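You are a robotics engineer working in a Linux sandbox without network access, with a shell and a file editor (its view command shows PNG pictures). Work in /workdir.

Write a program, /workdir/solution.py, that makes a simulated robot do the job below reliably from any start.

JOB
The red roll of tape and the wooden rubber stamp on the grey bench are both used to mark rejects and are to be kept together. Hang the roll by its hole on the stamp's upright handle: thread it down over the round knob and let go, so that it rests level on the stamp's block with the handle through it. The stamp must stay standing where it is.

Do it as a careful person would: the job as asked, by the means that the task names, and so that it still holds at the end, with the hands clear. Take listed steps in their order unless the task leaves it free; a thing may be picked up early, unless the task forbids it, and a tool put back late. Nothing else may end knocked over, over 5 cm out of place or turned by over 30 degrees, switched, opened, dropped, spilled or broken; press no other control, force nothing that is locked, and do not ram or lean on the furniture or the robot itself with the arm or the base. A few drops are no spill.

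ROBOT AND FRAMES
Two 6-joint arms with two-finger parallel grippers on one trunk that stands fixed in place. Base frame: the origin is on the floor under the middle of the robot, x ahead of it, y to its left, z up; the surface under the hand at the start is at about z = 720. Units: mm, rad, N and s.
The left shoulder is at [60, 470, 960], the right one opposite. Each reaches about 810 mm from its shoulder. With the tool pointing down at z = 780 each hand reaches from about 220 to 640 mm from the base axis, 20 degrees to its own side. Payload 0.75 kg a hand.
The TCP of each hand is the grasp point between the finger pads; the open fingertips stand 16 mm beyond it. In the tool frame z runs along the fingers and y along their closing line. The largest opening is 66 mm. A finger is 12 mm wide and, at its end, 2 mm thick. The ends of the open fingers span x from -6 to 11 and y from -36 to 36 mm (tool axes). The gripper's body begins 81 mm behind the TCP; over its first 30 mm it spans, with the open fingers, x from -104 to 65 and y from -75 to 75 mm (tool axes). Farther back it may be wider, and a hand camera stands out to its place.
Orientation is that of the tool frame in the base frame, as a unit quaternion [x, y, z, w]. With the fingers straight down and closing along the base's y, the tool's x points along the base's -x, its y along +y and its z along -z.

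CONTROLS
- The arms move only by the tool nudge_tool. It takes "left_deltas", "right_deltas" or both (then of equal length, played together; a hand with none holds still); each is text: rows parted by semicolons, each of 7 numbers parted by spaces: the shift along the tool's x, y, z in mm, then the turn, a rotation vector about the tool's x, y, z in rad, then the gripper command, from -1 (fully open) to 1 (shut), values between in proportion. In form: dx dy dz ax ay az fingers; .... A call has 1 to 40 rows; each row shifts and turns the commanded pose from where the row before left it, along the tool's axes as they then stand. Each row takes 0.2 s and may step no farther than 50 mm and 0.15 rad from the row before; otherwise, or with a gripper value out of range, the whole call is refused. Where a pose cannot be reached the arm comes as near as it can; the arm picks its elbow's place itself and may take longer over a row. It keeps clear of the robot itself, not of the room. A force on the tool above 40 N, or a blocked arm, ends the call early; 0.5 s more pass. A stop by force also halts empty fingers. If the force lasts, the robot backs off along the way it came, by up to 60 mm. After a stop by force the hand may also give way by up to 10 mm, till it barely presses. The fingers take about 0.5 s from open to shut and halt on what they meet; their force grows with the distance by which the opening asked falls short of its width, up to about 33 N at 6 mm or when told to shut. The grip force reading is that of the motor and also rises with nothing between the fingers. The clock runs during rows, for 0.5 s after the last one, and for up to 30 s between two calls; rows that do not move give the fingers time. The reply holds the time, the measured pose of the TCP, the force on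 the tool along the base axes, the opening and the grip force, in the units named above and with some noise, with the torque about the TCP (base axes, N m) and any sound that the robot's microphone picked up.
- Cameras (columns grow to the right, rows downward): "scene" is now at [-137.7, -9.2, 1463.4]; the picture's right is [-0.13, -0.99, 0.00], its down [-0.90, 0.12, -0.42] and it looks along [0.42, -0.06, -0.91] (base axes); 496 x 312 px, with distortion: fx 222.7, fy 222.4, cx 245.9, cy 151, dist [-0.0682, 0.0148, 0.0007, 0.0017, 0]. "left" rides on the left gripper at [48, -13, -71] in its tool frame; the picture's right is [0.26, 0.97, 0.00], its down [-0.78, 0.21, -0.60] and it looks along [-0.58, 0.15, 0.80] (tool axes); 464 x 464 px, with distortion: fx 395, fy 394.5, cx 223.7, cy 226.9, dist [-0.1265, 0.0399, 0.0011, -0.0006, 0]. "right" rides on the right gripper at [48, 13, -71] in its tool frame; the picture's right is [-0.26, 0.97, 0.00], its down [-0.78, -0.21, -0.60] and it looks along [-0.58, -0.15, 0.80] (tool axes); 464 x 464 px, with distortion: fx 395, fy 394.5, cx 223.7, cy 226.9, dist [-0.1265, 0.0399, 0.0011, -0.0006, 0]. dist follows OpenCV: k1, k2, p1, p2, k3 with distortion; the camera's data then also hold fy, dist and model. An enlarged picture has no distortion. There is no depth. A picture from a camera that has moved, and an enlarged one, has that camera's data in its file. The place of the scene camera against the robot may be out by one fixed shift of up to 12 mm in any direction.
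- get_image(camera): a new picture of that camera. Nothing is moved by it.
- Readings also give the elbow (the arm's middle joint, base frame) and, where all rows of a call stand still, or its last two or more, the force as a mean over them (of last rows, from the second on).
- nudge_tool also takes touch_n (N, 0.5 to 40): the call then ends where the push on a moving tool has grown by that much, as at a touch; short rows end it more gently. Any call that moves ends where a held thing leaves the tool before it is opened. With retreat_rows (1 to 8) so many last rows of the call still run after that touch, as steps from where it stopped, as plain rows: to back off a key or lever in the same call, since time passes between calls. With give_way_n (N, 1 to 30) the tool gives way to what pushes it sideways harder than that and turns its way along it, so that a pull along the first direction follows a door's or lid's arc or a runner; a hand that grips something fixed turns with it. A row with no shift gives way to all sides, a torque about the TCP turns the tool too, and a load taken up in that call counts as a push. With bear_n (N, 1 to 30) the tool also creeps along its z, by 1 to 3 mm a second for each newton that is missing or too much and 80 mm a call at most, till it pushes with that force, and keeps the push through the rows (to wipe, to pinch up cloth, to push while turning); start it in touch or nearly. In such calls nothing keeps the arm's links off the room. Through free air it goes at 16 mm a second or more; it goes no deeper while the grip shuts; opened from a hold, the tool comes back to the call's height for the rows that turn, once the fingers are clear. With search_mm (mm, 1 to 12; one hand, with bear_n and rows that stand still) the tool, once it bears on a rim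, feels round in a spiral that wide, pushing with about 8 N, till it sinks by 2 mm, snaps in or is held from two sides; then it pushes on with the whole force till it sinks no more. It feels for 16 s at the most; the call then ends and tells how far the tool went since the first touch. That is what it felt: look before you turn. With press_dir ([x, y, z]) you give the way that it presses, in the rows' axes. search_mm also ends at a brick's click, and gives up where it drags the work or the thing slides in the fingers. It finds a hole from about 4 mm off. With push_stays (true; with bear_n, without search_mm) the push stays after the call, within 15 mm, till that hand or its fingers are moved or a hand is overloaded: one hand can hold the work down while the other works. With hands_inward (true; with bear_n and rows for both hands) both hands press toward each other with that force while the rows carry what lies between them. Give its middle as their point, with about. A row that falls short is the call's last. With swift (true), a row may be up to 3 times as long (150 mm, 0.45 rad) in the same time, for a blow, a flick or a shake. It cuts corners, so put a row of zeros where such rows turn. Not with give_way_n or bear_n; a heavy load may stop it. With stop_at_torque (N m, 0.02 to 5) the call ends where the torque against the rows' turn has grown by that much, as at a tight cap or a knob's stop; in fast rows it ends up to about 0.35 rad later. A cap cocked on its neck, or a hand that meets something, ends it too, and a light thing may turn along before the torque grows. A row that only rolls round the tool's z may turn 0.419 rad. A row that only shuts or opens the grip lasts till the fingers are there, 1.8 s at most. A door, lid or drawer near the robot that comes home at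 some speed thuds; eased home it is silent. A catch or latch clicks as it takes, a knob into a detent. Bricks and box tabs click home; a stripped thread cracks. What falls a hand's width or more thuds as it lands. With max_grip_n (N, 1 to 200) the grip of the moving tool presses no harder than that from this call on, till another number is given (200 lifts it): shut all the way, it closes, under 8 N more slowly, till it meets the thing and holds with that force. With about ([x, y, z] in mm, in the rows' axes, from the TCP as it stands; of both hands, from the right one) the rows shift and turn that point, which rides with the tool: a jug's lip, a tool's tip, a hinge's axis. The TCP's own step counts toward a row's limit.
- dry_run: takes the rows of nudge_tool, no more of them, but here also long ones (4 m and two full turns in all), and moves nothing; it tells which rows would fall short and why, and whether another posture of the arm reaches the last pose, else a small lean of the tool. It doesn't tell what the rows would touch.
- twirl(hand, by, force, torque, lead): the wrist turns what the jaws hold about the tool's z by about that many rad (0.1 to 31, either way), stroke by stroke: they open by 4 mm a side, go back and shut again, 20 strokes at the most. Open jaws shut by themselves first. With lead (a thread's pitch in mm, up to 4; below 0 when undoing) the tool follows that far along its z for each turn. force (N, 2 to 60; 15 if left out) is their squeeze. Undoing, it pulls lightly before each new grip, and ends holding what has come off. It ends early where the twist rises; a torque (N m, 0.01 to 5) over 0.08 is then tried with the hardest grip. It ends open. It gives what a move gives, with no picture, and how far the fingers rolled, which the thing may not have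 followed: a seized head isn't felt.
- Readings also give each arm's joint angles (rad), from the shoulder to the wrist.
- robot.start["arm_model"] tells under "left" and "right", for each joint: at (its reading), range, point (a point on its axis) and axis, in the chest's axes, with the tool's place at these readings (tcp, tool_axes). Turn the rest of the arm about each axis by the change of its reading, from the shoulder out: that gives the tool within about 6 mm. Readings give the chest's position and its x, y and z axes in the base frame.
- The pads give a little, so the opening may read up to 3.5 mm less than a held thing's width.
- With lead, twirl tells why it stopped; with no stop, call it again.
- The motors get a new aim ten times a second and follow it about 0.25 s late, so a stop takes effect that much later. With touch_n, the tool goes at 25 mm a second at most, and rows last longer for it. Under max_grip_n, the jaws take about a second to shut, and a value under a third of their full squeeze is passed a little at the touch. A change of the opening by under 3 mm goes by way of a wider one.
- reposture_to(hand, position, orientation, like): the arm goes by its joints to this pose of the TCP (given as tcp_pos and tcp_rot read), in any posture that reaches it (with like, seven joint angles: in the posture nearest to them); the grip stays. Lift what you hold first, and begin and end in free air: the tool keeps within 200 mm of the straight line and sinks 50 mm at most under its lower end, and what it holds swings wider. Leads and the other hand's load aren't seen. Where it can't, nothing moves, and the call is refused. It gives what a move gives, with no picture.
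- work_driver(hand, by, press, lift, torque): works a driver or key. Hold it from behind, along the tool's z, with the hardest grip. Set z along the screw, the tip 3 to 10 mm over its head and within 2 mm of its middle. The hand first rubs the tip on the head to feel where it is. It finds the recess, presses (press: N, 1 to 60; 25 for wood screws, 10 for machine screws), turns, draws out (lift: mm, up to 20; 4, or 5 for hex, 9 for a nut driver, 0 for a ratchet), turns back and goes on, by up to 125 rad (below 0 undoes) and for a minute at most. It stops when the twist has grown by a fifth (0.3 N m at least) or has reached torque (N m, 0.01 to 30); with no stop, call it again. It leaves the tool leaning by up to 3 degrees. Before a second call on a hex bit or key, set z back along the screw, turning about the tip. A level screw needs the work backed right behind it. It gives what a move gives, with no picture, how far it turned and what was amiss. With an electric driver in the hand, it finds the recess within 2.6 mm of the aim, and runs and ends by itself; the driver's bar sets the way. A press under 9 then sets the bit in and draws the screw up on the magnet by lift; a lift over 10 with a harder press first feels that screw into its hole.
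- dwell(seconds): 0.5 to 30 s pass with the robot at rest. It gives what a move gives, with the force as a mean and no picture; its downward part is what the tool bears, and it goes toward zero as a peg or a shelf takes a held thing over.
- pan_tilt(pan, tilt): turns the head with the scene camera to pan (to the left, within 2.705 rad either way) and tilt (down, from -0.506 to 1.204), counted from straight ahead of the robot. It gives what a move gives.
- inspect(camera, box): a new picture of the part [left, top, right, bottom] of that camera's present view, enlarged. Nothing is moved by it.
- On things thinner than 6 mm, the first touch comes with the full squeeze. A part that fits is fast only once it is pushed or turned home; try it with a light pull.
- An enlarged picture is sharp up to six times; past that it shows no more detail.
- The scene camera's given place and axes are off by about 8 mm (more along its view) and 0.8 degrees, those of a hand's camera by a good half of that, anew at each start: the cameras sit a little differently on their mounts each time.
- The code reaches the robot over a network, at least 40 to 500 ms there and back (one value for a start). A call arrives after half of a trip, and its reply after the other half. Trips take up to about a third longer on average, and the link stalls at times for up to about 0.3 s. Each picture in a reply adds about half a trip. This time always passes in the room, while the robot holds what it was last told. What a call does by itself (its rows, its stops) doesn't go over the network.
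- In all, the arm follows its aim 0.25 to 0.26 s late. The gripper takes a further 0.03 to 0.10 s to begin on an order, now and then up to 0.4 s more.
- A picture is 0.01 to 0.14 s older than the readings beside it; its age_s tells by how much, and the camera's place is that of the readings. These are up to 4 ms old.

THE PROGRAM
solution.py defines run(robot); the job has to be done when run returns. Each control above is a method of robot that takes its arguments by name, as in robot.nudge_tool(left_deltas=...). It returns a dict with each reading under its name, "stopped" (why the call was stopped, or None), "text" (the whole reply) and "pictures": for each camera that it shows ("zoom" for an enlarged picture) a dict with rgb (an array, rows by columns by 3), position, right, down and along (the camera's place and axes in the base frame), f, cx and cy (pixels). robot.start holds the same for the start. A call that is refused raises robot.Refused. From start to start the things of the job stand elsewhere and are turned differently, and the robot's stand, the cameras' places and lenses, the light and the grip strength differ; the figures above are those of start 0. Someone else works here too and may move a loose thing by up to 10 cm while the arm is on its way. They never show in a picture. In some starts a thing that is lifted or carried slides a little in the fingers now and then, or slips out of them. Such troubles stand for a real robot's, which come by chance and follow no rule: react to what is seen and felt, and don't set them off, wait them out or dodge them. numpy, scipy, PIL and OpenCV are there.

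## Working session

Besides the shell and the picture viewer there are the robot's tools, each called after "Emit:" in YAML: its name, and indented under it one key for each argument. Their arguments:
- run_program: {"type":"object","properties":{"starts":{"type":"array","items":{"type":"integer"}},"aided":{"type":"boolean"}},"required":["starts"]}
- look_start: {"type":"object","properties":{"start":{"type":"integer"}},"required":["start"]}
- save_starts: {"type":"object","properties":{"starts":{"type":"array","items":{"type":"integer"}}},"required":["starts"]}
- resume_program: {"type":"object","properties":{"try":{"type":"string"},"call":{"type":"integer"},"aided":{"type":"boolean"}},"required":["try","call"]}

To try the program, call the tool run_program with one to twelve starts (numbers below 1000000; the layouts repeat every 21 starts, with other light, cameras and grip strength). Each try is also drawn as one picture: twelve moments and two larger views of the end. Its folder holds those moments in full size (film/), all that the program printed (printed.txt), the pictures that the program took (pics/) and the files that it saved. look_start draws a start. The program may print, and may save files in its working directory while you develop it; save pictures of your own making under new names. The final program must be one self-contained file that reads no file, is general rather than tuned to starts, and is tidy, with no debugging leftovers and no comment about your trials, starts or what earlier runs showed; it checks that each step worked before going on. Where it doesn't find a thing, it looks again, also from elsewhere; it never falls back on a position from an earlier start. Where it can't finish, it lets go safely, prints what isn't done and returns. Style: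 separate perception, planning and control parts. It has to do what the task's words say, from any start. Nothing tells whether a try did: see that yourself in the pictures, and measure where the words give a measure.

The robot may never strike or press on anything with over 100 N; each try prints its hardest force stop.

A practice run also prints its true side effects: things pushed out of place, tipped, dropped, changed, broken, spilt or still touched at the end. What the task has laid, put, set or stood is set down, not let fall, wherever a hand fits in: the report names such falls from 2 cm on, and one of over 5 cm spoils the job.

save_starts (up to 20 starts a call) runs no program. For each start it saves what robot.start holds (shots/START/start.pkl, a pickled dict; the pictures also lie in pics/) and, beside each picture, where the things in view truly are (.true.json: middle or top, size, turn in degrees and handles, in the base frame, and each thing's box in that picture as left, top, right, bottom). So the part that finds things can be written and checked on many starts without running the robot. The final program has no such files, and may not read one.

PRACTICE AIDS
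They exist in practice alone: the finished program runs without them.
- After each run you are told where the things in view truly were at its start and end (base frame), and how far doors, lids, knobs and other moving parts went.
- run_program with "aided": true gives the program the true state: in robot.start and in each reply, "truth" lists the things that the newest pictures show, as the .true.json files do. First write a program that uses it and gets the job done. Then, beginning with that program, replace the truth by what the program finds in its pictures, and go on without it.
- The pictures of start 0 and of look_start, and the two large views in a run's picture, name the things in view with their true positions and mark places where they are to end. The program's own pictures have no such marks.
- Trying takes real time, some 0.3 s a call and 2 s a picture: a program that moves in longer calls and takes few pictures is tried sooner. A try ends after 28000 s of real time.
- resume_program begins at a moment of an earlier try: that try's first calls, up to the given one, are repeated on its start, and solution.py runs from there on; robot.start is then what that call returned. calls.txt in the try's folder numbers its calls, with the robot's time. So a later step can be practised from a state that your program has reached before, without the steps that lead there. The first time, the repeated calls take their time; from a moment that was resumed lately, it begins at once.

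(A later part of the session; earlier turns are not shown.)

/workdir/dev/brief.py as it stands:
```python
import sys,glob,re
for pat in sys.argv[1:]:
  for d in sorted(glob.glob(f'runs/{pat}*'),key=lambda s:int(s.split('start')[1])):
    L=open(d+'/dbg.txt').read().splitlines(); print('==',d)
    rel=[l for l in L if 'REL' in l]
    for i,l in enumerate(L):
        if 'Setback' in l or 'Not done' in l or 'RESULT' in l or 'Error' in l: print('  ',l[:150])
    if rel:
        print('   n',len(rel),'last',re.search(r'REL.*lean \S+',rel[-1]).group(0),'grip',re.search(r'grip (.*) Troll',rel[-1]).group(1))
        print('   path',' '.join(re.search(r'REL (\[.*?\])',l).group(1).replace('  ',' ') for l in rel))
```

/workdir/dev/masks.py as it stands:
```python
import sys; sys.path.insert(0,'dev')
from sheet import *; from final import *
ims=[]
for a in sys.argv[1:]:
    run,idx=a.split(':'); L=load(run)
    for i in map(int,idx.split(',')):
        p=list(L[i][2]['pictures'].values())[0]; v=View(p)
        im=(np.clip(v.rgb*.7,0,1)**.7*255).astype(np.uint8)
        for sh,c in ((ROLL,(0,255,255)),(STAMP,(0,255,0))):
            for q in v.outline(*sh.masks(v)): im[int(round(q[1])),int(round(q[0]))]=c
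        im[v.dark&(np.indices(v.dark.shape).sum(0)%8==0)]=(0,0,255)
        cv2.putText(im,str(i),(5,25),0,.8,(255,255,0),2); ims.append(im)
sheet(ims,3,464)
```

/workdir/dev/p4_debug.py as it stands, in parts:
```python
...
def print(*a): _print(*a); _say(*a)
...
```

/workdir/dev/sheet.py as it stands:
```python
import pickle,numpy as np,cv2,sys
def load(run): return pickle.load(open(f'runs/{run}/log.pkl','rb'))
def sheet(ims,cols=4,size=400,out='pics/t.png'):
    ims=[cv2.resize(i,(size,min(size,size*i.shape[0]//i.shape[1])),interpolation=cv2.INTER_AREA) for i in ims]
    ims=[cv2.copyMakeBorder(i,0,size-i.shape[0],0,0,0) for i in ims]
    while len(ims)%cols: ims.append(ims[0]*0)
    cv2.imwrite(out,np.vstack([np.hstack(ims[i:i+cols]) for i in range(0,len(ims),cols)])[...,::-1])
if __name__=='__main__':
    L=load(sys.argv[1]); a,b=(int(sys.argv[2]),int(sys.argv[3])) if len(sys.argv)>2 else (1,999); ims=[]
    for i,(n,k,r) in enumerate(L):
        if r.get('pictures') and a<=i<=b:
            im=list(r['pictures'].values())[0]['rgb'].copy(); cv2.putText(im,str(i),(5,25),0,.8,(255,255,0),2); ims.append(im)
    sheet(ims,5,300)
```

Emit:
run_program:
  starts: [35,36,37,38,39,40,41,42,43,44,45,46]
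  aided: true

```text
start 35: the program ran to its end; ended at 86 s after 52 calls; force stops 0; side effects: none; picture: runs/021_start35/film.png
truly, at the start (base frame, mm): roll of marking tape middle [337.0, -162.0, 729.0], turned 35.0 degrees; rubber stamp middle [381.0, -19.0, 759.0], turned 48.0 degrees; lid middle [615.0, 160.0, 930.0], turned -70.0 degrees; small white cup middle [515.0, 0.0, 759.0], turned -90.0 degrees; water bottle middle [615.0, 160.0, 826.0], turned -70.0 degrees; battery pack middle [555.0, -100.0, 731.0], turned -80.0 degrees; aluminium plate middle [505.0, 270.0, 721.0], turned -96.0 degrees; test button middle [492.0, -390.0, 772.0], slid to -0.0 (shut 0.0, open 4.0); flash button middle [492.0, -440.0, 772.0], slid to -0.0 (shut 0.0, open 4.0); circuit board middle [515.0, -220.0, 729.0], turned -86.0 degrees; battery pack middle [685.0, -35.0, 731.0], turned -95.0 degrees; aluminium plate middle [605.0, 290.0, 721.0], turned -82.0 degrees; hex key middle [590.0, -260.0, 722.0], turned -85.0 degrees; tester lid middle [628.0, -470.0, 800.0], turned to -0.0 degrees (shut 0.0, open 100.0)
truly, at the end (base frame, mm): roll of marking tape middle [384.0, -21.0, 746.0], turned 153.0 degrees; rubber stamp middle [381.0, -19.0, 759.0], turned 48.0 degrees; test button middle [492.0, -390.0, 772.0], slid to -0.0 (shut 0.0, open 4.0); flash button middle [492.0, -440.0, 772.0], slid to -0.0 (shut 0.0, open 4.0); inspect button middle [550.0, 420.0, 787.0], slid to -0.0 (shut 0.0, open 4.0); aluminium plate middle [505.0, 270.0, 721.0], turned -96.0 degrees; circuit board middle [515.0, -220.0, 729.0], turned -86.0 degrees; tester lid clamp middle [571.0, -568.0, 817.0], turned to 90.0 degrees (shut 0.0, open 90.0);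 reset button middle [630.0, 395.0, 787.0], slid to -0.0 (shut 0.0, open 4.0); lid middle [615.0, 160.0, 930.0], turned -70.0 degrees; main switch middle [550.0, 600.0, 791.0], turned to 0.0 degrees (shut 0.0, open 90.0); tester lid middle [628.0, -470.0, 800.0], turned to -0.0 degrees (shut 0.0, open 100.0); hex key middle [590.0, -260.0, 722.0], turned -85.0 degrees; sprung pin bed middle [630.0, -470.0, 768.0], slid to -0.0 (shut 0.0, open 1.0); aluminium plate middle [605.0, 290.0, 721.0], turned -82.0 degrees; water bottle middle [615.0, 160.0, 826.0], turned -70.0 degrees
truly, parts that move: test button slides from 0 (shut) to 4 (open) mm: -0 at the start, -0 to -0 on the way, -0 at the end; flash button slides from 0 (shut) to 4 (open) mm: -0 at the start, -0 to -0 on the way, -0 at the end; tester lid turns from 0 (shut) to 100 (open) degrees: -0 at the start, -0 to -0 on the way, -0 at the end; inspect button slides from 0 (shut) to 4 (open) mm: -0 at the start, -0 to -0 on the way, -0 at the end; engrave button slides from 0 (shut) to 4 (open) mm: -0 at the start, -0 to -0 on the way, -0 at the end; reset button slides from 0 (shut) to 4 (open) mm: -0 at the start, -0 to -0 on the way, -0 at the end; tester lid clamp turns from 0 (shut) to 90 (open) degrees: 90 at the start, 90 to 90 on the way, 90 at the end; sprung pin bed slides from 0 (shut) to 1 (open) mm: -0 at the start, -0 to -0 on the way, -0 at the end
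Done: the roll rests level on the stamp's block, with the handle through it.

start 36: the program ran to its end; ended at 167 s after 107 calls; force stops 0; side effects: none; picture: runs/021_start36/film.png
truly, at the start (base frame, mm): roll of marking tape middle [287.0, -55.0, 729.0], turned -22.0 degrees; rubber stamp middle [397.0, 187.0, 759.0], turned 63.0 degrees; small white cup middle [503.0, 50.0, 759.0], turned -90.0 degrees; lid middle [603.0, 210.0, 930.0], turned -70.0 degrees; battery pack middle [543.0, -50.0, 731.0], turned -80.0 degrees; circuit board middle [503.0, -170.0, 729.0], turned -86.0 degrees; hex key middle [578.0, -210.0, 722.0], turned -85.0 degrees; water bottle middle [603.0, 210.0, 826.0], turned -70.0 degrees; test button middle [542.0, -340.0, 772.0], slid to -0.0 (shut 0.0, open 4.0); aluminium plate middle [493.0, 320.0, 721.0], turned -96.0 degrees; battery pack middle [673.0, 15.0, 731.0], turned -95.0 degrees; inspect button middle [600.0, 470.0, 787.0], slid to -0.0 (shut 0.0, open 4.0); flash button middle [542.0, -390.0, 772.0], slid to -0.0 (shut 0.0, open 4.0); aluminium plate middle [593.0, 340.0, 721.0], turned -82.0 degrees
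truly, at the end (base frame, mm): roll of marking tape middle [401.0, 183.0, 746.0], turned -152.0 degrees; rubber stamp middle [397.0, 187.0, 759.0], turned 63.0 degrees; flash button middle [542.0, -390.0, 772.0], slid to -0.0 (shut 0.0, open 4.0); test button middle [542.0, -340.0, 772.0], slid to -0.0 (shut 0.0, open 4.0); aluminium plate middle [493.0, 320.0, 721.0], turned -96.0 degrees; lid middle [603.0, 210.0, 930.0], turned -70.0 degrees; inspect button middle [600.0, 470.0, 787.0], slid to -0.0 (shut 0.0, open 4.0); water bottle middle [603.0, 210.0, 826.0], turned -70.0 degrees; tester lid clamp middle [621.0, -518.0, 817.0], turned to 90.0 degrees (shut 0.0, open 90.0); circuit board middle [503.0, -170.0, 729.0], turned -86.0 degrees; aluminium plate middle [593.0, 340.0, 721.0], turned -82.0 degrees; hex key middle [578.0, -210.0, 722.0], turned -85.0 degrees; tester lid middle [678.0, -420.0, 800.0], turned to -0.0 degrees (shut 0.0, open 100.0); reset button middle [680.0, 445.0, 787.0], slid to -0.0 (shut 0.0, open 4.0); sprung pin bed middle [680.0, -420.0, 768.0], slid to -0.0 (shut 0.0, open 1.0); small white cup middle [503.0, 50.0, 759.0], turned -90.0 degrees
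truly, parts that move: test button slides from 0 (shut) to 4 (open) mm: -0 at the start, -0 to -0 on the way, -0 at the end; inspect button slides from 0 (shut) to 4 (open) mm: -0 at the start, -0 to -0 on the way, -0 at the end; flash button slides from 0 (shut) to 4 (open) mm: -0 at the start, -0 to -0 on the way, -0 at the end; engrave button slides from 0 (shut) to 4 (open) mm: -0 at the start, -0 to -0 on the way, -0 at the end; reset button slides from 0 (shut) to 4 (open) mm: -0 at the start, -0 to -0 on the way, -0 at the end; main switch turns from 0 (shut) to 90 (open) degrees: 0 at the start, 0 to 0 on the way, 0 at the end; tester lid clamp turns from 0 (shut) to 90 (open) degrees: 90 at the start, 90 to 90 on the way, 90 at the end; tester lid turns from 0 (shut) to 100 (open) degrees: -0 at the start, -0 to -0 on the way, -0 at the end
Setback: the roll has moved.
Done: the roll rests level on the stamp's block, with the handle through it.

start 37: the program ran to its end; ended at 137 s after 87 calls; force stops 0; side effects: none; picture: runs/021_start37/film.png
truly, at the start (base frame, mm): roll of marking tape middle [334.0, -87.0, 729.0], turned 16.0 degrees; rubber stamp middle [350.0, 140.0, 759.0], turned -36.0 degrees; lid middle [669.0, 210.0, 930.0], turned -70.0 degrees; small white cup middle [569.0, 50.0, 759.0], turned -90.0 degrees; water bottle middle [669.0, 210.0, 826.0], turned -70.0 degrees; aluminium plate middle [559.0, 320.0, 721.0], turned -96.0 degrees; inspect button middle [600.0, 470.0, 787.0], slid to -0.0 (shut 0.0, open 4.0); battery pack middle [609.0, -50.0, 731.0], turned -80.0 degrees; aluminium plate middle [659.0, 340.0, 721.0], turned -82.0 degrees
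truly, at the end (base frame, mm): roll of marking tape middle [351.0, 140.0, 746.0], turned -83.0 degrees; rubber stamp middle [350.0, 140.0, 759.0], turned -37.0 degrees; flash button middle [542.0, -390.0, 772.0], slid to -0.0 (shut 0.0, open 4.0); test button middle [542.0, -340.0, 772.0], slid to -0.0 (shut 0.0, open 4.0); inspect button middle [600.0, 470.0, 787.0], slid to -0.0 (shut 0.0, open 4.0); aluminium plate middle [559.0, 320.0, 721.0], turned -96.0 degrees; tester lid clamp middle [621.0, -518.0, 817.0], turned to 90.0 degrees (shut 0.0, open 90.0); lid middle [669.0, 210.0, 930.0], turned -70.0 degrees; tester lid middle [678.0, -420.0, 800.0], turned to -0.0 degrees (shut 0.0, open 100.0); reset button middle [680.0, 445.0, 787.0], slid to -0.0 (shut 0.0, open 4.0); circuit board middle [569.0, -170.0, 729.0], turned -86.0 degrees; water bottle middle [669.0, 210.0, 826.0], turned -70.0 degrees; sprung pin bed middle [680.0, -420.0, 768.0], slid to -0.0 (shut 0.0, open 1.0); aluminium plate middle [659.0, 340.0, 721.0], turned -82.0 degrees; hex key middle [644.0, -210.0, 722.0], turned -85.0 degrees
truly, parts that move: inspect button slides from 0 (shut) to 4 (open) mm: -0 at the start, -0 to -0 on the way, -0 at the end; engrave button slides from 0 (shut) to 4 (open) mm: -0 at the start, -0 to -0 on the way, -0 at the end; reset button slides from 0 (shut) to 4 (open) mm: -0 at the start, -0 to -0 on the way, -0 at the end; main switch turns from 0 (shut) to 90 (open) degrees: 0 at the start, 0 to 0 on the way, 0 at the end; flash button slides from 0 (shut) to 4 (open) mm: -0 at the start, -0 to -0 on the way, -0 at the end; test button slides from 0 (shut) to 4 (open) mm: -0 at the start, -0 to -0 on the way, -0 at the end; tester lid clamp turns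 from 0 (shut) to 90 (open) degrees: 90 at the start, 90 to 90 on the way, 90 at the end; tester lid turns from 0 (shut) to 100 (open) degrees: -0 at the start, -0 to -0 on the way, -0 at the end
Done: the roll rests level on the stamp's block, with the handle through it.

start 38: the program ran to its end; ended at 118 s after 87 calls; force stops 0; side effects: none; picture: runs/021_start38/film.png
truly, at the start (base frame, mm): roll of marking tape middle [437.0, -169.0, 729.0], turned -3.0 degrees; rubber stamp middle [359.0, 150.0, 759.0], turned 114.0 degrees; lid middle [660.0, 210.0, 930.0], turned -70.0 degrees; small white cup middle [560.0, 50.0, 759.0], turned -90.0 degrees; circuit board middle [560.0, -170.0, 729.0], turned -86.0 degrees; test button middle [542.0, -340.0, 772.0], slid to -0.0 (shut 0.0, open 4.0); battery pack middle [600.0, -50.0, 731.0], turned -80.0 degrees; water bottle middle [660.0, 210.0, 826.0], turned -70.0 degrees; flash button middle [542.0, -390.0, 772.0], slid to -0.0 (shut 0.0, open 4.0); hex key middle [635.0, -210.0, 722.0], turned -85.0 degrees; aluminium plate middle [550.0, 320.0, 721.0], turned -96.0 degrees
truly, at the end (base frame, mm): roll of marking tape middle [361.0, 150.0, 746.0], turned -113.0 degrees; rubber stamp middle [359.0, 150.0, 759.0], turned 114.0 degrees; flash button middle [542.0, -390.0, 772.0], slid to -0.0 (shut 0.0, open 4.0); test button middle [542.0, -340.0, 772.0], slid to -0.0 (shut 0.0, open 4.0); inspect button middle [600.0, 470.0, 787.0], slid to -0.0 (shut 0.0, open 4.0); aluminium plate middle [550.0, 320.0, 721.0], turned -96.0 degrees; lid middle [660.0, 210.0, 930.0], turned -70.0 degrees; tester lid clamp middle [621.0, -518.0, 817.0], turned to 90.0 degrees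 (shut 0.0, open 90.0); circuit board middle [560.0, -170.0, 729.0], turned -86.0 degrees; tester lid middle [678.0, -420.0, 800.0], turned to -0.0 degrees (shut 0.0, open 100.0); reset button middle [680.0, 445.0, 787.0], slid to -0.0 (shut 0.0, open 4.0); water bottle middle [660.0, 210.0, 826.0], turned -70.0 degrees; aluminium plate middle [650.0, 340.0, 721.0], turned -82.0 degrees; sprung pin bed middle [680.0, -420.0, 768.0], slid to -0.0 (shut 0.0, open 1.0); hex key middle [635.0, -210.0, 722.0], turned -85.0 degrees
truly, parts that move: test button slides from 0 (shut) to 4 (open) mm: -0 at the start, -0 to -0 on the way, -0 at the end; flash button slides from 0 (shut) to 4 (open) mm: -0 at the start, -0 to -0 on the way, -0 at the end; inspect button slides from 0 (shut) to 4 (open) mm: -0 at the start, -0 to -0 on the way, -0 at the end; engrave button slides from 0 (shut) to 4 (open) mm: -0 at the start, -0 to -0 on the way, -0 at the end; main switch turns from 0 (shut) to 90 (open) degrees: 0 at the start, 0 to 0 on the way, 0 at the end; tester lid clamp turns from 0 (shut) to 90 (open) degrees: 90 at the start, 90 to 90 on the way, 90 at the end; tester lid turns from 0 (shut) to 100 (open) degrees: -0 at the start, -0 to -0 on the way, -0 at the end; sprung pin bed slides from 0 (shut) to 1 (open) mm: -0 at the start, -0 to -0 on the way, -0 at the end
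Done: the roll rests level on the stamp's block, with the handle through it.

start 39: the program ran to its end; ended at 79 s after 52 calls; force stops 0; side effects: none; picture: runs/021_start39/film.png
truly, at the start (base frame, mm): roll of marking tape middle [299.0, -46.0, 729.0], turned 136.0 degrees; rubber stamp middle [436.0, 6.0, 759.0], turned -93.0 degrees; small white cup middle [480.0, 100.0, 759.0], turned -90.0 degrees; lid middle [580.0, 260.0, 930.0], turned -70.0 degrees; circuit board middle [480.0, -120.0, 729.0], turned -86.0 degrees; water bottle middle [580.0, 260.0, 826.0], turned -70.0 degrees; test button middle [542.0, -290.0, 772.0], slid to -0.0 (shut 0.0, open 4.0); hex key middle [555.0, -160.0, 722.0], turned -85.0 degrees; battery pack middle [520.0, 0.0, 731.0], turned -80.0 degrees; flash button middle [542.0, -340.0, 772.0], slid to -0.0 (shut 0.0, open 4.0); aluminium plate middle [470.0, 370.0, 721.0], turned -96.0 degrees; battery pack middle [650.0, 65.0, 731.0], turned -95.0 degrees; aluminium plate middle [570.0, 390.0, 721.0], turned -82.0 degrees
truly, at the end (base frame, mm): roll of marking tape middle [436.0, 5.0, 746.0], turned 178.0 degrees; rubber stamp middle [436.0, 6.0, 759.0], turned -92.0 degrees; lid middle [580.0, 260.0, 930.0], turned -70.0 degrees; aluminium plate middle [470.0, 370.0, 721.0], turned -96.0 degrees; flash button middle [542.0, -340.0, 772.0], slid to -0.0 (shut 0.0, open 4.0); test button middle [542.0, -290.0, 772.0], slid to -0.0 (shut 0.0, open 4.0); water bottle middle [580.0, 260.0, 826.0], turned -70.0 degrees; tester lid clamp middle [621.0, -468.0, 817.0], turned to 90.0 degrees (shut 0.0, open 90.0); aluminium plate middle [570.0, 390.0, 721.0], turned -82.0 degrees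; small white cup middle [480.0, 100.0, 759.0], turned -90.0 degrees; circuit board middle [480.0, -120.0, 729.0], turned -86.0 degrees; tester lid middle [678.0, -370.0, 800.0], turned to -0.0 degrees (shut 0.0, open 100.0); hex key middle [555.0, -160.0, 722.0], turned -85.0 degrees; engrave button middle [600.0, 600.0, 787.0], slid to -0.0 (shut 0.0, open 4.0); sprung pin bed middle [680.0, -370.0, 768.0], slid to -0.0 (shut 0.0, open 1.0); reset button middle [680.0, 495.0, 787.0], slid to -0.0 (shut 0.0, open 4.0)
truly, parts that move: test button slides from 0 (shut) to 4 (open) mm: -0 at the start, -0 to -0 on the way, -0 at the end; flash button slides from 0 (shut) to 4 (open) mm: -0 at the start, -0 to -0 on the way, -0 at the end; inspect button slides from 0 (shut) to 4 (open) mm: -0 at the start, -0 to -0 on the way, -0 at the end; reset button slides from 0 (shut) to 4 (open) mm: -0 at the start, -0 to -0 on the way, -0 at the end; tester lid clamp turns from 0 (shut) to 90 (open) degrees: 90 at the start, 90 to 90 on the way, 90 at the end; tester lid turns from 0 (shut) to 100 (open) degrees: -0 at the start, -0 to -0 on the way, -0 at the end; sprung pin bed slides from 0 (shut) to 1 (open) mm: -0 at the start, -0 to -0 on the way, -0 at the end; engrave button slides from 0 (shut) to 4 (open) mm: -0 at the start, -0 to -0 on the way, -0 at the end
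Done: the roll rests level on the stamp's block, with the handle through it.

start 40: the program ran to its end; ended at 106 s after 68 calls; force stops 0; side effects: none; picture: runs/021_start40/film.png
truly, at the start (base frame, mm): roll of marking tape middle [369.0, -122.0, 729.0], turned 40.0 degrees; rubber stamp middle [423.0, 67.0, 759.0], turned 164.0 degrees; lid middle [707.0, 110.0, 930.0], turned -70.0 degrees; small white cup middle [607.0, -50.0, 759.0], turned -90.0 degrees; aluminium plate middle [597.0, 220.0, 721.0], turned -96.0 degrees; circuit board middle [607.0, -270.0, 729.0], turned -86.0 degrees; water bottle middle [707.0, 110.0, 826.0], turned -70.0 degrees; battery pack middle [647.0, -150.0, 731.0], turned -80.0 degrees
truly, at the end (base frame, mm): roll of marking tape middle [425.0, 68.0, 746.0], turned 77.0 degrees; rubber stamp middle [423.0, 67.0, 759.0], turned 164.0 degrees; test button middle [592.0, -440.0, 772.0], slid to -0.0 (shut 0.0, open 4.0); flash button middle [592.0, -490.0, 772.0], slid to -0.0 (shut 0.0, open 4.0); inspect button middle [650.0, 370.0, 787.0], slid to -0.0 (shut 0.0, open 4.0); engrave button middle [650.0, 450.0, 787.0], slid to -0.0 (shut 0.0, open 4.0); circuit board middle [607.0, -270.0, 729.0], turned -86.0 degrees; aluminium plate middle [597.0, 220.0, 721.0], turned -96.0 degrees; main switch middle [650.0, 550.0, 791.0], turned to 0.0 degrees (shut 0.0, open 90.0); hex key middle [682.0, -310.0, 722.0], turned -85.0 degrees
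truly, parts that move: inspect button slides from 0 (shut) to 4 (open) mm: -0 at the start, -0 to -0 on the way, -0 at the end; main switch turns from 0 (shut) to 90 (open) degrees: 0 at the start, 0 to 0 on the way, 0 at the end; test button slides from 0 (shut) to 4 (open) mm: -0 at the start, -0 to -0 on the way, -0 at the end; flash button slides from 0 (shut) to 4 (open) mm: -0 at the start, -0 to -0 on the way, -0 at the end; engrave button slides from 0 (shut) to 4 (open) mm: -0 at the start, -0 to -0 on the way, -0 at the end; reset button slides from 0 (shut) to 4 (open) mm: -0 at the start, -0 to -0 on the way, -0 at the end
Setback: the roll has moved.
Done: the roll rests level on the stamp's block, with the handle through it.

start 41: the program ran to its end; ended at 82 s after 56 calls; force stops 1, the hardest at 40 N; side effects: none; picture: runs/021_start41/film.png
truly, at the start (base frame, mm): roll of marking tape middle [295.0, -200.0, 729.0], turned -67.0 degrees; rubber stamp middle [416.0, 88.0, 759.0], turned -73.0 degrees; test button middle [542.0, -340.0, 772.0], slid to -0.0 (shut 0.0, open 4.0); small white cup middle [493.0, 50.0, 759.0], turned -90.0 degrees; flash button middle [542.0, -390.0, 772.0], slid to -0.0 (shut 0.0, open 4.0); lid middle [593.0, 210.0, 930.0], turned -70.0 degrees; circuit board middle [493.0, -170.0, 729.0], turned -86.0 degrees; hex key middle [568.0, -210.0, 722.0], turned -85.0 degrees; battery pack middle [533.0, -50.0, 731.0], turned -80.0 degrees; tester lid middle [678.0, -420.0, 800.0], turned to -0.0 degrees (shut 0.0, open 100.0); water bottle middle [593.0, 210.0, 826.0], turned -70.0 degrees; tester lid clamp middle [621.0, -518.0, 817.0], turned to 90.0 degrees (shut 0.0, open 90.0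); sprung pin bed middle [680.0, -420.0, 768.0], slid to -0.0 (shut 0.0, open 1.0); aluminium plate middle [483.0, 320.0, 721.0], turned -96.0 degrees; battery pack middle [663.0, 15.0, 731.0], turned -95.0 degrees; aluminium plate middle [583.0, 340.0, 721.0], turned -82.0 degrees
truly, at the end (base frame, mm): roll of marking tape middle [415.0, 87.0, 746.0], turned -86.0 degrees; rubber stamp middle [417.0, 89.0, 759.0], turned -72.0 degrees; flash button middle [542.0, -390.0, 772.0], slid to -0.0 (shut 0.0, open 4.0); test button middle [542.0, -340.0, 772.0], slid to -0.0 (shut 0.0, open 4.0); aluminium plate middle [483.0, 320.0, 721.0], turned -96.0 degrees; lid middle [593.0, 210.0, 930.0], turned -70.0 degrees; inspect button middle [600.0, 470.0, 787.0], slid to -0.0 (shut 0.0, open 4.0); tester lid clamp middle [621.0, -518.0, 817.0], turned to 90.0 degrees (shut 0.0, open 90.0); water bottle middle [593.0, 210.0, 826.0], turned -70.0 degrees; circuit board middle [493.0, -170.0, 729.0], turned -86.0 degrees; aluminium plate middle [583.0, 340.0, 721.0], turned -82.0 degrees; hex key middle [568.0, -210.0, 722.0], turned -85.0 degrees; tester lid middle [678.0, -420.0, 800.0], turned to -0.0 degrees (shut 0.0, open 100.0); sprung pin bed middle [680.0, -420.0, 768.0], slid to -0.0 (shut 0.0, open 1.0); reset button middle [680.0, 445.0, 787.0], slid to -0.0 (shut 0.0, open 4.0); small white cup middle [493.0, 50.0, 759.0], turned -90.0 degrees
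truly, parts that move: test button slides from 0 (shut) to 4 (open) mm: -0 at the start, -0 to -0 on the way, -0 at the end; flash button slides from 0 (shut) to 4 (open) mm: -0 at the start, -0 to -0 on the way, -0 at the end; tester lid turns from 0 (shut) to 100 (open) degrees: -0 at the start, -0 to -0 on the way, -0 at the end; tester lid clamp turns from 0 (shut) to 90 (open) degrees: 90 at the start, 90 to 90 on the way, 90 at the end; sprung pin bed slides from 0 (shut) to 1 (open) mm: -0 at the start, -0 to -0 on the way, -0 at the end; inspect button slides from 0 (shut) to 4 (open) mm: -0 at the start, -0 to -0 on the way, -0 at the end; engrave button slides from 0 (shut) to 4 (open) mm: -0 at the start, -0 to -0 on the way, -0 at the end; reset button slides from 0 (shut) to 4 (open) mm: -0 at the start, -0 to -0 on the way, -0 at the end
Setback: the right arm did not get there (stopped in row 3 (right hand): the force on the tool passed its limit at 40 N (the readings are from after the stop); the commanded pose is now the measured one).
Done: the roll rests level on the stamp's block, with the handle through it.

start 42: the program ran to its end; ended at 122 s after 74 calls; force stops 0; side effects: none; picture: runs/021_start42/film.png
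truly, at the start (base frame, mm): roll of marking tape middle [341.0, -238.0, 729.0], turned 152.0 degrees; rubber stamp middle [367.0, 25.0, 759.0], turned 157.0 degrees; small white cup middle [517.0, 0.0, 759.0], turned -90.0 degrees; lid middle [617.0, 160.0, 930.0], turned -70.0 degrees; test button middle [492.0, -390.0, 772.0], slid to -0.0 (shut 0.0, open 4.0); flash button middle [492.0, -440.0, 772.0], slid to -0.0 (shut 0.0, open 4.0); water bottle middle [617.0, 160.0, 826.0], turned -70.0 degrees; circuit board middle [517.0, -220.0, 729.0], turned -86.0 degrees; battery pack middle [557.0, -100.0, 731.0], turned -80.0 degrees; aluminium plate middle [507.0, 270.0, 721.0], turned -96.0 degrees; hex key middle [592.0, -260.0, 722.0], turned -85.0 degrees; tester lid middle [628.0, -470.0, 800.0], turned to -0.0 degrees (shut 0.0, open 100.0); tester lid clamp middle [571.0, -568.0, 817.0], turned to 90.0 degrees (shut 0.0, open 90.0); sprung pin bed middle [630.0, -470.0, 768.0], slid to -0.0 (shut 0.0, open 1.0); battery pack middle [687.0, -35.0, 731.0], turned -95.0 degrees; aluminium plate middle [607.0, 290.0, 721.0], turned -82.0 degrees
truly, at the end (base frame, mm): roll of marking tape middle [366.0, 23.0, 746.0], turned -171.0 degrees; rubber stamp middle [367.0, 25.0, 759.0], turned 157.0 degrees; test button middle [492.0, -390.0, 772.0], slid to -0.0 (shut 0.0, open 4.0); flash button middle [492.0, -440.0, 772.0], slid to -0.0 (shut 0.0, open 4.0); inspect button middle [550.0, 420.0, 787.0], slid to -0.0 (shut 0.0, open 4.0); aluminium plate middle [507.0, 270.0, 721.0], turned -96.0 degrees; tester lid clamp middle [571.0, -568.0, 817.0], turned to 90.0 degrees (shut 0.0, open 90.0); circuit board middle [517.0, -220.0, 729.0], turned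 -86.0 degrees; reset button middle [630.0, 395.0, 787.0], slid to -0.0 (shut 0.0, open 4.0); lid middle [617.0, 160.0, 930.0], turned -70.0 degrees; tester lid middle [628.0, -470.0, 800.0], turned to -0.0 degrees (shut 0.0, open 100.0); main switch middle [550.0, 600.0, 791.0], turned to 0.0 degrees (shut 0.0, open 90.0); hex key middle [592.0, -260.0, 722.0], turned -85.0 degrees; sprung pin bed middle [630.0, -470.0, 768.0], slid to -0.0 (shut 0.0, open 1.0); aluminium plate middle [607.0, 290.0, 721.0], turned -82.0 degrees; water bottle middle [617.0, 160.0, 826.0], turned -70.0 degrees
truly, parts that move: test button slides from 0 (shut) to 4 (open) mm: -0 at the start, -0 to -0 on the way, -0 at the end; flash button slides from 0 (shut) to 4 (open) mm: -0 at the start, -0 to -0 on the way, -0 at the end; tester lid turns from 0 (shut) to 100 (open) degrees: -0 at the start, -0 to -0 on the way, -0 at the end; tester lid clamp turns from 0 (shut) to 90 (open) degrees: 90 at the start, 90 to 90 on the way, 90 at the end; sprung pin bed slides from 0 (shut) to 1 (open) mm: -0 at the start, -0 to -0 on the way, -0 at the end; inspect button slides from 0 (shut) to 4 (open) mm: -0 at the start, -0 to -0 on the way, -0 at the end; engrave button slides from 0 (shut) to 4 (open) mm: -0 at the start, -0 to -0 on the way, -0 at the end; reset button slides from 0 (shut) to 4 (open) mm: -0 at the start, -0 to -0 on the way, -0 at the end
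Setback: the roll has moved.
Done: the roll rests level on the stamp's block, with the handle through it.

start 43: the program ran to its end; ended at 116 s after 80 calls; force stops 0; side effects: none; picture: runs/021_start43/film.png
truly, at the start (base frame, mm): roll of marking tape middle [326.0, -140.0, 729.0], turned -144.0 degrees; rubber stamp middle [314.0, -1.0, 759.0], turned -106.0 degrees; small white cup middle [514.0, 50.0, 759.0], turned -90.0 degrees; lid middle [614.0, 210.0, 930.0], turned -70.0 degrees; battery pack middle [554.0, -50.0, 731.0], turned -80.0 degrees; water bottle middle [614.0, 210.0, 826.0], turned -70.0 degrees; circuit board middle [514.0, -170.0, 729.0], turned -86.0 degrees; test button middle [492.0, -340.0, 772.0], slid to -0.0 (shut 0.0, open 4.0); flash button middle [492.0, -390.0, 772.0], slid to -0.0 (shut 0.0, open 4.0); aluminium plate middle [504.0, 320.0, 721.0], turned -96.0 degrees; battery pack middle [684.0, 15.0, 731.0], turned -95.0 degrees
truly, at the end (base frame, mm): roll of marking tape middle [315.0, 0.0, 746.0], turned -25.0 degrees; rubber stamp middle [314.0, -1.0, 759.0], turned -106.0 degrees; flash button middle [492.0, -390.0, 772.0], slid to -0.0 (shut 0.0, open 4.0); test button middle [492.0, -340.0, 772.0], slid to -0.0 (shut 0.0, open 4.0); inspect button middle [550.0, 470.0, 787.0], slid to -0.0 (shut 0.0, open 4.0); aluminium plate middle [504.0, 320.0, 721.0], turned -96.0 degrees; tester lid clamp middle [571.0, -518.0, 817.0], turned to 90.0 degrees (shut 0.0, open 90.0); lid middle [614.0, 210.0, 930.0], turned -70.0 degrees; engrave button middle [550.0, 550.0, 787.0], slid to -0.0 (shut 0.0, open 4.0); tester lid middle [628.0, -420.0, 800.0], turned to -0.0 degrees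 (shut 0.0, open 100.0); reset button middle [630.0, 445.0, 787.0], slid to -0.0 (shut 0.0, open 4.0); sprung pin bed middle [630.0, -420.0, 768.0], slid to -0.0 (shut 0.0, open 1.0); circuit board middle [514.0, -170.0, 729.0], turned -86.0 degrees; water bottle middle [614.0, 210.0, 826.0], turned -70.0 degrees; aluminium plate middle [604.0, 340.0, 721.0], turned -82.0 degrees; hex key middle [589.0, -210.0, 722.0], turned -85.0 degrees
truly, parts that move: test button slides from 0 (shut) to 4 (open) mm: -0 at the start, -0 to -0 on the way, -0 at the end; flash button slides from 0 (shut) to 4 (open) mm: -0 at the start, -0 to -0 on the way, -0 at the end; inspect button slides from 0 (shut) to 4 (open) mm: -0 at the start, -0 to -0 on the way, -0 at the end; reset button slides from 0 (shut) to 4 (open) mm: -0 at the start, -0 to -0 on the way, -0 at the end; tester lid clamp turns from 0 (shut) to 90 (open) degrees: 90 at the start, 90 to 90 on the way, 90 at the end; tester lid turns from 0 (shut) to 100 (open) degrees: -0 at the start, -0 to -0 on the way, -0 at the end; sprung pin bed slides from 0 (shut) to 1 (open) mm: -0 at the start, -0 to -0 on the way, -0 at the end; engrave button slides from 0 (shut) to 4 (open) mm: -0 at the start, -0 to -0 on the way, -0 at the end
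Setback: the roll has moved.
Done: the roll rests level on the stamp's block, with the handle through it.

start 44: the program ran to its end; ended at 151 s after 106 calls; force stops 0; side effects: none; picture: runs/021_start44/film.png
truly, at the start (base frame, mm): roll of marking tape middle [373.0, -54.0, 729.0], turned -115.0 degrees; rubber stamp middle [396.0, 122.0, 759.0], turned -27.0 degrees; lid middle [580.0, 178.0, 930.0], turned -70.0 degrees; water bottle middle [580.0, 178.0, 826.0], turned -70.0 degrees; small white cup middle [480.0, 18.0, 759.0], turned -90.0 degrees; aluminium plate middle [470.0, 288.0, 721.0], turned -96.0 degrees; circuit board middle [480.0, -202.0, 729.0], turned -86.0 degrees; battery pack middle [520.0, -82.0, 731.0], turned -80.0 degrees
truly, at the end (base frame, mm): roll of marking tape middle [397.0, 125.0, 746.0], turned 163.0 degrees; rubber stamp middle [396.0, 122.0, 759.0], turned -27.0 degrees; flash button middle [492.0, -390.0, 772.0], slid to -0.0 (shut 0.0, open 4.0); test button middle [492.0, -340.0, 772.0], slid to -0.0 (shut 0.0, open 4.0); inspect button middle [550.0, 470.0, 787.0], slid to -0.0 (shut 0.0, open 4.0); aluminium plate middle [470.0, 288.0, 721.0], turned -96.0 degrees; lid middle [580.0, 178.0, 930.0], turned -70.0 degrees; tester lid clamp middle [571.0, -518.0, 817.0], turned to 90.0 degrees (shut 0.0, open 90.0); engrave button middle [550.0, 550.0, 787.0], slid to -0.0 (shut 0.0, open 4.0); circuit board middle [480.0, -202.0, 729.0], turned -86.0 degrees; tester lid middle [628.0, -420.0, 800.0], turned to -0.0 degrees (shut 0.0, open 100.0); water bottle middle [580.0, 178.0, 826.0], turned -70.0 degrees; aluminium plate middle [570.0, 308.0, 721.0], turned -82.0 degrees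; reset button middle [630.0, 445.0, 787.0], slid to -0.0 (shut 0.0, open 4.0); hex key middle [555.0, -242.0, 722.0], turned -85.0 degrees; sprung pin bed middle [630.0, -420.0, 768.0], slid to -0.0 (shut 0.0, open 1.0)
truly, parts that move: reset button slides from 0 (shut) to 4 (open) mm: -0 at the start, -0 to -0 on the way, -0 at the end; main switch turns from 0 (shut) to 90 (open) degrees: 0 at the start, 0 to 0 on the way, 0 at the end; flash button slides from 0 (shut) to 4 (open) mm: -0 at the start, -0 to -0 on the way, -0 at the end; test button slides from 0 (shut) to 4 (open) mm: -0 at the start, -0 to -0 on the way, -0 at the end; tester lid clamp turns from 0 (shut) to 90 (open) degrees: 90 at the start, 90 to 90 on the way, 90 at the end; tester lid turns from 0 (shut) to 100 (open) degrees: -0 at the start, -0 to -0 on the way, -0 at the end; sprung pin bed slides from 0 (shut) to 1 (open) mm: -0 at the start, -0 to -0 on the way, -0 at the end; engrave button slides from 0 (shut) to 4 (open) mm: -0 at the start, -0 to -0 on the way, -0 at the end
Setback: the roll has moved.
Done: the roll rests level on the stamp's block, with the handle through it.

start 45: the program ran to its end; ended at 136 s after 93 calls; force stops 0; side effects: none; picture: runs/021_start45/film.png
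truly, at the start (base frame, mm): roll of marking tape middle [343.0, -173.0, 729.0], turned -92.0 degrees; rubber stamp middle [357.0, 215.0, 759.0], turned -57.0 degrees; circuit board middle [521.0, -120.0, 729.0], turned -86.0 degrees; test button middle [492.0, -290.0, 772.0], slid to -0.0 (shut 0.0, open 4.0); battery pack middle [561.0, 0.0, 731.0], turned -80.0 degrees; small white cup middle [521.0, 100.0, 759.0], turned -90.0 degrees; flash button middle [492.0, -340.0, 772.0], slid to -0.0 (shut 0.0, open 4.0); hex key middle [596.0, -160.0, 722.0], turned -85.0 degrees; lid middle [621.0, 260.0, 930.0], turned -70.0 degrees; tester lid middle [628.0, -370.0, 800.0], turned to -0.0 degrees (shut 0.0, open 100.0)
truly, at the end (base frame, mm): roll of marking tape middle [357.0, 216.0, 746.0], turned -173.0 degrees; rubber stamp middle [357.0, 215.0, 759.0], turned -57.0 degrees; flash button middle [492.0, -340.0, 772.0], slid to -0.0 (shut 0.0, open 4.0); test button middle [492.0, -290.0, 772.0], slid to -0.0 (shut 0.0, open 4.0); tester lid clamp middle [571.0, -468.0, 817.0], turned to 90.0 degrees (shut 0.0, open 90.0); lid middle [621.0, 260.0, 930.0], turned -70.0 degrees; aluminium plate middle [511.0, 370.0, 721.0], turned -96.0 degrees; tester lid middle [628.0, -370.0, 800.0], turned to -0.0 degrees (shut 0.0, open 100.0); water bottle middle [621.0, 260.0, 826.0], turned -70.0 degrees; sprung pin bed middle [630.0, -370.0, 768.0], slid to -0.0 (shut 0.0, open 1.0); reset button middle [630.0, 495.0, 787.0], slid to -0.0 (shut 0.0, open 4.0); aluminium plate middle [611.0, 390.0, 721.0], turned -82.0 degrees; small white cup middle [521.0, 100.0, 759.0], turned -90.0 degrees; circuit board middle [521.0, -120.0, 729.0], turned -86.0 degrees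; hex key middle [596.0, -160.0, 722.0], turned -85.0 degrees; main switch middle [550.0, 700.0, 791.0], turned to 0.0 degrees (shut 0.0, open 90.0)
truly, parts that move: test button slides from 0 (shut) to 4 (open) mm: -0 at the start, -0 to -0 on the way, -0 at the end; flash button slides from 0 (shut) to 4 (open) mm: -0 at the start, -0 to -0 on the way, -0 at the end; tester lid turns from 0 (shut) to 100 (open) degrees: -0 at the start, -0 to -0 on the way, -0 at the end; inspect button slides from 0 (shut) to 4 (open) mm: -0 at the start, -0 to -0 on the way, -0 at the end; engrave button slides from 0 (shut) to 4 (open) mm: -0 at the start, -0 to -0 on the way, -0 at the end; main switch turns from 0 (shut) to 90 (open) degrees: 0 at the start, 0 to 0 on the way, 0 at the end; tester lid clamp turns from 0 (shut) to 90 (open) degrees: 90 at the start, 90 to 90 on the way, 90 at the end; sprung pin bed slides from 0 (shut) to 1 (open) mm: -0 at the start, -0 to -0 on the way, -0 at the end
Done: the roll rests level on the stamp's block, with the handle through it.

start 46: the program ran to its end; ended at 169 s after 107 calls; force stops 0; side effects: none; picture: runs/021_start46/film.png
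truly, at the start (base frame, mm): roll of marking tape middle [412.0, -255.0, 729.0], turned 168.0 degrees; rubber stamp middle [457.0, 82.0, 759.0], turned -31.0 degrees; small white cup middle [593.0, 0.0, 759.0], turned -90.0 degrees; aluminium plate middle [583.0, 270.0, 721.0], turned -96.0 degrees; water bottle middle [693.0, 160.0, 826.0], turned -70.0 degrees; battery pack middle [633.0, -100.0, 731.0], turned -80.0 degrees
truly, at the end (base frame, mm): roll of marking tape middle [459.0, 84.0, 746.0], turned 71.0 degrees; rubber stamp middle [457.0, 82.0, 759.0], turned -31.0 degrees; aluminium plate middle [583.0, 270.0, 721.0], turned -96.0 degrees; test button middle [642.0, -390.0, 772.0], slid to -0.0 (shut 0.0, open 4.0); flash button middle [642.0, -440.0, 772.0], slid to -0.0 (shut 0.0, open 4.0); circuit board middle [593.0, -220.0, 729.0], turned -86.0 degrees; lid middle [693.0, 160.0, 930.0], turned -70.0 degrees; inspect button middle [700.0, 420.0, 787.0], slid to -0.0 (shut 0.0, open 4.0); engrave button middle [700.0, 500.0, 787.0], slid to -0.0 (shut 0.0, open 4.0); hex key middle [668.0, -260.0, 722.0], turned -85.0 degrees
truly, parts that move: inspect button slides from 0 (shut) to 4 (open) mm: -0 at the start, -0 to -0 on the way, -0 at the end; engrave button slides from 0 (shut) to 4 (open) mm: -0 at the start, -0 to -0 on the way, -0 at the end; test button slides from 0 (shut) to 4 (open) mm: -0 at the start, -0 to -0 on the way, -0 at the end; flash button slides from 0 (shut) to 4 (open) mm: -0 at the start, -0 to -0 on the way, -0 at the end; tester lid turns from 0 (shut) to 100 (open) degrees: -0 at the start, -0 to -0 on the way, -0 at the end; sprung pin bed slides from 0 (shut) to 1 (open) mm: -0 at the start, -0 to -0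 on the way, -0 at the end; tester lid clamp turns from 0 (shut) to 90 (open) degrees: 90 at the start, 90 to 90 on the way, 90 at the end
Setback: the stamp is no longer where it was.
Setback: the stamp is no longer where it was.
Done: the roll rests level on the stamp's block, with the handle through it.
```

```bash
cd /workdir; python3 dev/brief.py 021 | grep "==\|last" | paste - - | sed 's/== runs.021_//' | cut -c1-150; grep -B22 -A6 "Setback" runs/021_start41/dbg.txt | grep -v "track roll" | sed 's/Troll.*REL/REL/; s/ T .*//' | cut -c1-190; echo; grep -B7 -A1 "Setback" runs/021_start46/dbg.txt | grep -v "track roll" | cut -c1-150
```

```text
start35	   n 8 last REL [ 0.6  3.8 16.7] err [ 0.1 -0.5  0.7] lean 20.1 grip [ 2.2 33.2 10.1] [-0.3  0.1] w 11.5
start36	   n 11 last REL [ 1.5  4.3 17.6] err [ 0.4  0.2 -0.4] lean 19.9 grip [  2.4 -33.2  10. ] [1.5 0.2] w 11.3
start37	   n 8 last REL [-0.5  3.1 15.8] err [-0.7  1.7  1.8] lean 20.0 grip [  3.1 -33.4  10.1] [ 0.9 -0. ] w 12.0
start38	   n 8 last REL [-0.   3.6 17.8] err [ 0.5 -0.  -0.2] lean 20.4 grip [  2.4 -33.4  13.8] [ 1.6 -0. ] w 12.1
start39	   n 8 last REL [-1.2  2.7 17.2] err [-1.2  1.7  2.2] lean 20.2 grip [  3.4 -33.9  10.9] [-0. -0.] w 12.2
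start40	   n 8 last REL [-0.6  1.6 17.6] err [-1.5  1.3  1.6] lean 20.4 grip [ 3.3 33.5 10.1] [ 0.6 -0.1] w 11.9
start41	   n 8 last REL [ 0.8  3.2 20.9] err [1.2 1.9 4.9] lean 20.0 grip [ 3.6 33.4 13.6] [-1.8 -0.7] w 10.9
start42	   n 11 last REL [-0.5  3.6 16.5] err [-0.1  0.5  1.5] lean 20.0 grip [ 2.7 33.5 11.5] [-0.2 -0.4] w 11.2
start43	   n 11 last REL [-1.   3.6 21.9] err [0.1 1.9 0.9] lean 20.1 grip [ 2.7 33.5 12.3] [0.5 0.1] w 11.8
start44	   n 8 last REL [-1.   3.  15.1] err [-0.4 -0.1  1.1] lean 20.3 grip [  3.2 -33.3  10.4] [-3.2  0.6] w 11.3
start45	   n 11 last REL [-0.7  3.9 16.5] err [-0.2  1.1  1.5] lean 20.0 grip [  3.1 -33.5  13.1] [1.2 0.1] w 10.9
start46	   n 8 last REL [ 1.   3.4 16.4] err [0.4 0.7 0.4] lean 19.9 grip [  3.3 -33.3  13.8] [-2.1  0.3] w 10.8
[5 7s] find stamp [416.1  70.  726.7] ax[0.2 0.5] m0.98 o0.90 s0.91 sd5.2/0.7
[6 12s] move right [ 267.3 -185.4  850. ] err [ 0.  -3.8 -4.2] b [ 3 -7 -1 10 -4 -1]
[7 12s] fingers [ 6.1  1.9 -3.9]
[7 12s] find roll [ 286.7 -192.8  729. ] ax[ 1.9 -3.6] m0.97 o0.97 s0.98 sd0.3/1.0
[9 16s] move right [ 271.1 -228.3  860. ] err [0.3 1.2 2.9] b [ 0  4 -3 12  2 -8]
[10 17s] move right [ 271.1 -228.3  811.1] err [-0.2 -2.3 -1.2] b [ 4  2 -6 12 -1 -3]
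[12 19s] move right [ 277.2 -228.7  786. ] err [-0.2  1.  -0.4] b [  1  -1  -3  16  -2 -17]
[14 21s] move right [ 277.3 -228.3  767.3] err [1.1 0.2 0. ] b [  1  -4   3  22  -8 -20]
[16 23s] move right [ 277.5 -228.2  753.2] err [ 0.5  1.2 -0.4] b [  2  -8   9  17 -11 -14]
[18 24s] move right [ 277.9 -228.5  741.3] err [-0.2  0.4  0.3] b [  2  -6   7  21  -8 -18]
[21 28s] move right [ 277.5 -228.3  761.3] err [-0.1 -0.1  0.9] b [  2   0   0  16   1 -12]
[22 28s]    grip [ 2.3 33.2 11.2] [ 1.7 -0.2] w 11.5 Troll [295.0, -202.0, 750.0] 1 
[23 31s] move right [ 277.4 -229.   860. ] err [-2.1 -0.3 -0.1] b [ 2  3 -5  9  1 -9]
[24 37s] move right [391.7  20.3 850. ] err [ 0.3  0.4 -9.3] b [  1 -30  29  12 -14  -8]
[25 37s] find stamp [413.5  89.  739.3] ax[ 0.6 -0.6] m0.99 o0.97 s0.93 sd0.7/0.5
[26 39s] Setback: the right arm did not get there (stopped in row 3 (right hand): the force on the tool passed its limit at 40 N (the readings are from after the stop); the commanded pose is
[27 39s]    grip [ 2.7 33.2 11.5] [-0.9 -0.7] w 11.4 Troll [374.0, -9.0, 824.0] 2 
[28 47s] move right [408.9  73.4 871.7] err [-4.1 -4.3 -4.9] b [  3 -22   5 -13 -13  20]
[29 47s] find stamp [417.3  82.4 739.6] ax[0.2 1. ] m0.98 o0.98 s0.95 sd0.5/0.4
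[30 50s] move right [385.8  62.5 855.9] err [ 2.7 -0.1  4.9] b [ 4 -9 -8 -4  4  6]

[57 88s]    grip [  2.5 -33.4  11. ] [ 0.3 -0. ] w 11.1 Troll [365.0, -26.0, 745.0] 0 
[58 91s] move left [339.2  -2.9 860. ] err [-0.6  0.7  0.7] b [  2 -14   1  -1  -3   3] T 
[59 95s] move left [448.9  71.8 875.4] err [-0.7 -1.4  2.8] b [ -1 -10   1  -2  -4  -7] T 
[60 95s] find stamp None
[61 99s] move left [ 417.9   86.9 1016.3] err [ 1.5 -0.1  1. ] b [  2 -15  12  -5 -10  -2] T 
[62 99s] find stamp None
[62 99s] Setback: the stamp is no longer where it was.
--
[68 108s] find stamp None
[69 112s] move left [ 416.1   85.4 1017.8] err [ 1.8  0.5 -0.5] b [  6 -14   4  -5  -4   5] T 
[70 112s] find stamp [460.3  81.  735.2] ax[-0.3  0.1] m0.74 o0.76 s0.77 sd1.5/0.4
[71 117s] move left [455.1  65.8 871.2] err [-3.9 -1.6  0.9] b [ -3 -11   3   1 -11  -3] T 
[72 117s] find stamp None
[73 121s] move left [ 423.6   79.9 1012. ] err [ 1.7  2.9 -2.4] b [  5   0 -27  -3  11   7] T 
[74 121s] find stamp None
[74 121s] Setback: the stamp is no longer where it was.
```

```bash
cd /workdir; python3 - <<'EOF'
import sys; sys.path.insert(0,'dev')
from sheet import *
L=load('021_start41')
for i in (23,24,26):
    n,k,r=L[i]; print(i,n,len(k.get('right_deltas','').split(';')),{a:r[a] for a in r if a.startswith('right_') and 'finger' not in a})
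print(L[26][1]); print(L[26][2]['text'][:300])
print([ (x['name'],x['centre'],x['size']) for x in L[25][2]['truth']])
EOF
python3 dev/masks.py 021_start46:60,62,70 021_start41:25 021_start46:72,74
```

```text
23 nudge_tool 9 {'right_tcp_pos': [275.3, -229.3, 859.9], 'right_tcp_rot': [0.345, 0.938, 0.028, -0.027], 'right_contact_force': [0.1, -1.7, -12.4], 'right_mean force': [-0.04, -1.03, -11.27], 'right_ft_torque': [0.32, -0.19, -0.06], 'right_grip_width': 11.4, 'right_joint angles': [0.796, 0.096, 0.0, 2.18, 0.099, 0.84, 1.435], 'right_elbow': [121.8, -410.0, 1252.4]}
24 nudge_tool 26 {'right_tcp_pos': [392.0, 20.7, 840.7], 'right_tcp_rot': [0.966, -0.257, -0.025, -0.019], 'right_contact_force': [-12.3, -18.1, 0.2], 'right_mean force': [-15.43, -22.39, -0.35], 'right_ft_torque': [0.15, 0.05, -0.06], 'right_grip_width': 11.4, 'right_joint angles': [0.955, 1.04, 0.0, 0.597, 0.061, 1.485, -1.672], 'right_elbow': [227.5, -236.6, 1060.9]}
26 nudge_tool 31 {'right_tcp_pos': [388.7, 21.0, 838.4], 'right_tcp_rot': [0.941, -0.337, -0.024, -0.021], 'right_contact_force': [-17.2, -24.8, -0.9], 'right_ft_torque': [0.38, -0.13, -0.05], 'right_grip_width': 11.4, 'right_joint angles': [0.962, 1.021, 0.0, 0.646, 0.056, 1.449, -1.499], 'right_elbow': [224.6, -236.9, 1068.1]}
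{'right_deltas': '-2.84364 -2.32914 -19.12024 0.04225 0.00168 0.12485 1.00000;-1.13709 -1.00719 -0.31725 0.01184 0.00381 0.12599 1.00000;-1.25324 -0.86313 -0.31108 0.01224 0.00221 0.12587 1.00000;-1.35114 -0.70559 -0.30468 0.01242 0.00058 0.12575 1.00000;-1.42924 -0.53691 -0.29805 0.01238 -0.00107 0.12564 1.00000;-1.48627 -0.35960 -0.29120 0.01212 -0.00270 0.12552 1.00000;-1.52130 -0.17631 -0.28414 0.01164 -0.00428 0.12541 1.00000;-1.53371 0.01020 -0.27687 0.01096 -0.00579 0.12530 1.00000;-1.52324 0.19714 -0.26939 0.01008 -0.00718 0.12519 1.00000;-1.48999 0.38170 -0.26169 0.00901 -0.00845 0.12508 1.00000;-1.43437 0.56109 -0.25380 0.00779 -0.00957 0.12497 1.00000;-1.35717 0.73260 -0.24569 0.00643 -0.01051 0.12487 1.00000;-1.25948 0.89363 -0.23737 0.00495 -0.01126 0.12476 1.00000;-1.14271 1.04174 -0.22885 0.00338 -0.01180 0.12466 1.00000;-1.00856 1.17466 -0.22012 0.00175 -0.01213 0.12456 1.00000;-0.85899 1.29037 -0.21117 0.00009 -0.01223 0.12446 1.00000;-0.69622 1.38708 -0.20200 -0.00157 -0.01210 0.12436 1.00000;-0.52265 1.46329 -0.19262 -0.00319 -0.01176 0.12426 1.00000;-0.34086 1.51781 -0.18302 -0.00476 -0.01119 0.12417 1.00000;-0.15356 1.54977 -0.17320 -0.00623 -0.01042 0.12407 1.00000;0.03646 1.55863 -0.16315 -0.00759 -0.00945 0.12398 1.00000;0.22634 1.54420 -0.15288 -0.00880 -0.00830 0.12389 1.00000;0.41324 1.50666 -0.14238 -0.00984 -0.00701 0.12380 1.00000;0.59433 1.44651 -0.13164 -0.01070 -0.00557 0.12371 1.00000;0.76689 1.36461 -0.12067 -0.01135 -0.00404 0.12363 1.00000;0.92830 1.26214 -0.10947 -0.01179 -0.00243 0.12354 1.00000;1.07612 1.14062 -0.09802 -0.01201 -0.00077 0.12346 1.00000;1.20808 1.00182 -0.08634 -0.01199 0.00090 0.12338 1.00000;1.32218 0.84781 -0.07442 -0.01175 0.00255 0.12330 1.00000;0.00000 0.00000 0.00000 0.00000 0.00000 0.00000 1.00000;0.00000 0.00000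 0.00000 0.00000 0.00000 0.00000 1.00000'}
clock: 39.4
left_tcp_pos: [326.9, 376.2, 994.5]
left_tcp_rot: [-0.001, 1.0, -0.009, 0.002]
left_contact_force: [5.6, -2.5, 3.1]
left_ft_torque: [0.25, 0.37, -0.01]
left_grip_width: 65.9
left_finger_force: 0.1
left_joint angles: [0.328, -0.229, 0.0, 2.04, 0.016, 1.321, 0.326]
left_elbow: [50.1, 470.2Traceback (most recent call last):
  File "<stdin>", line 7, in <module>
KeyError: 'size'
```

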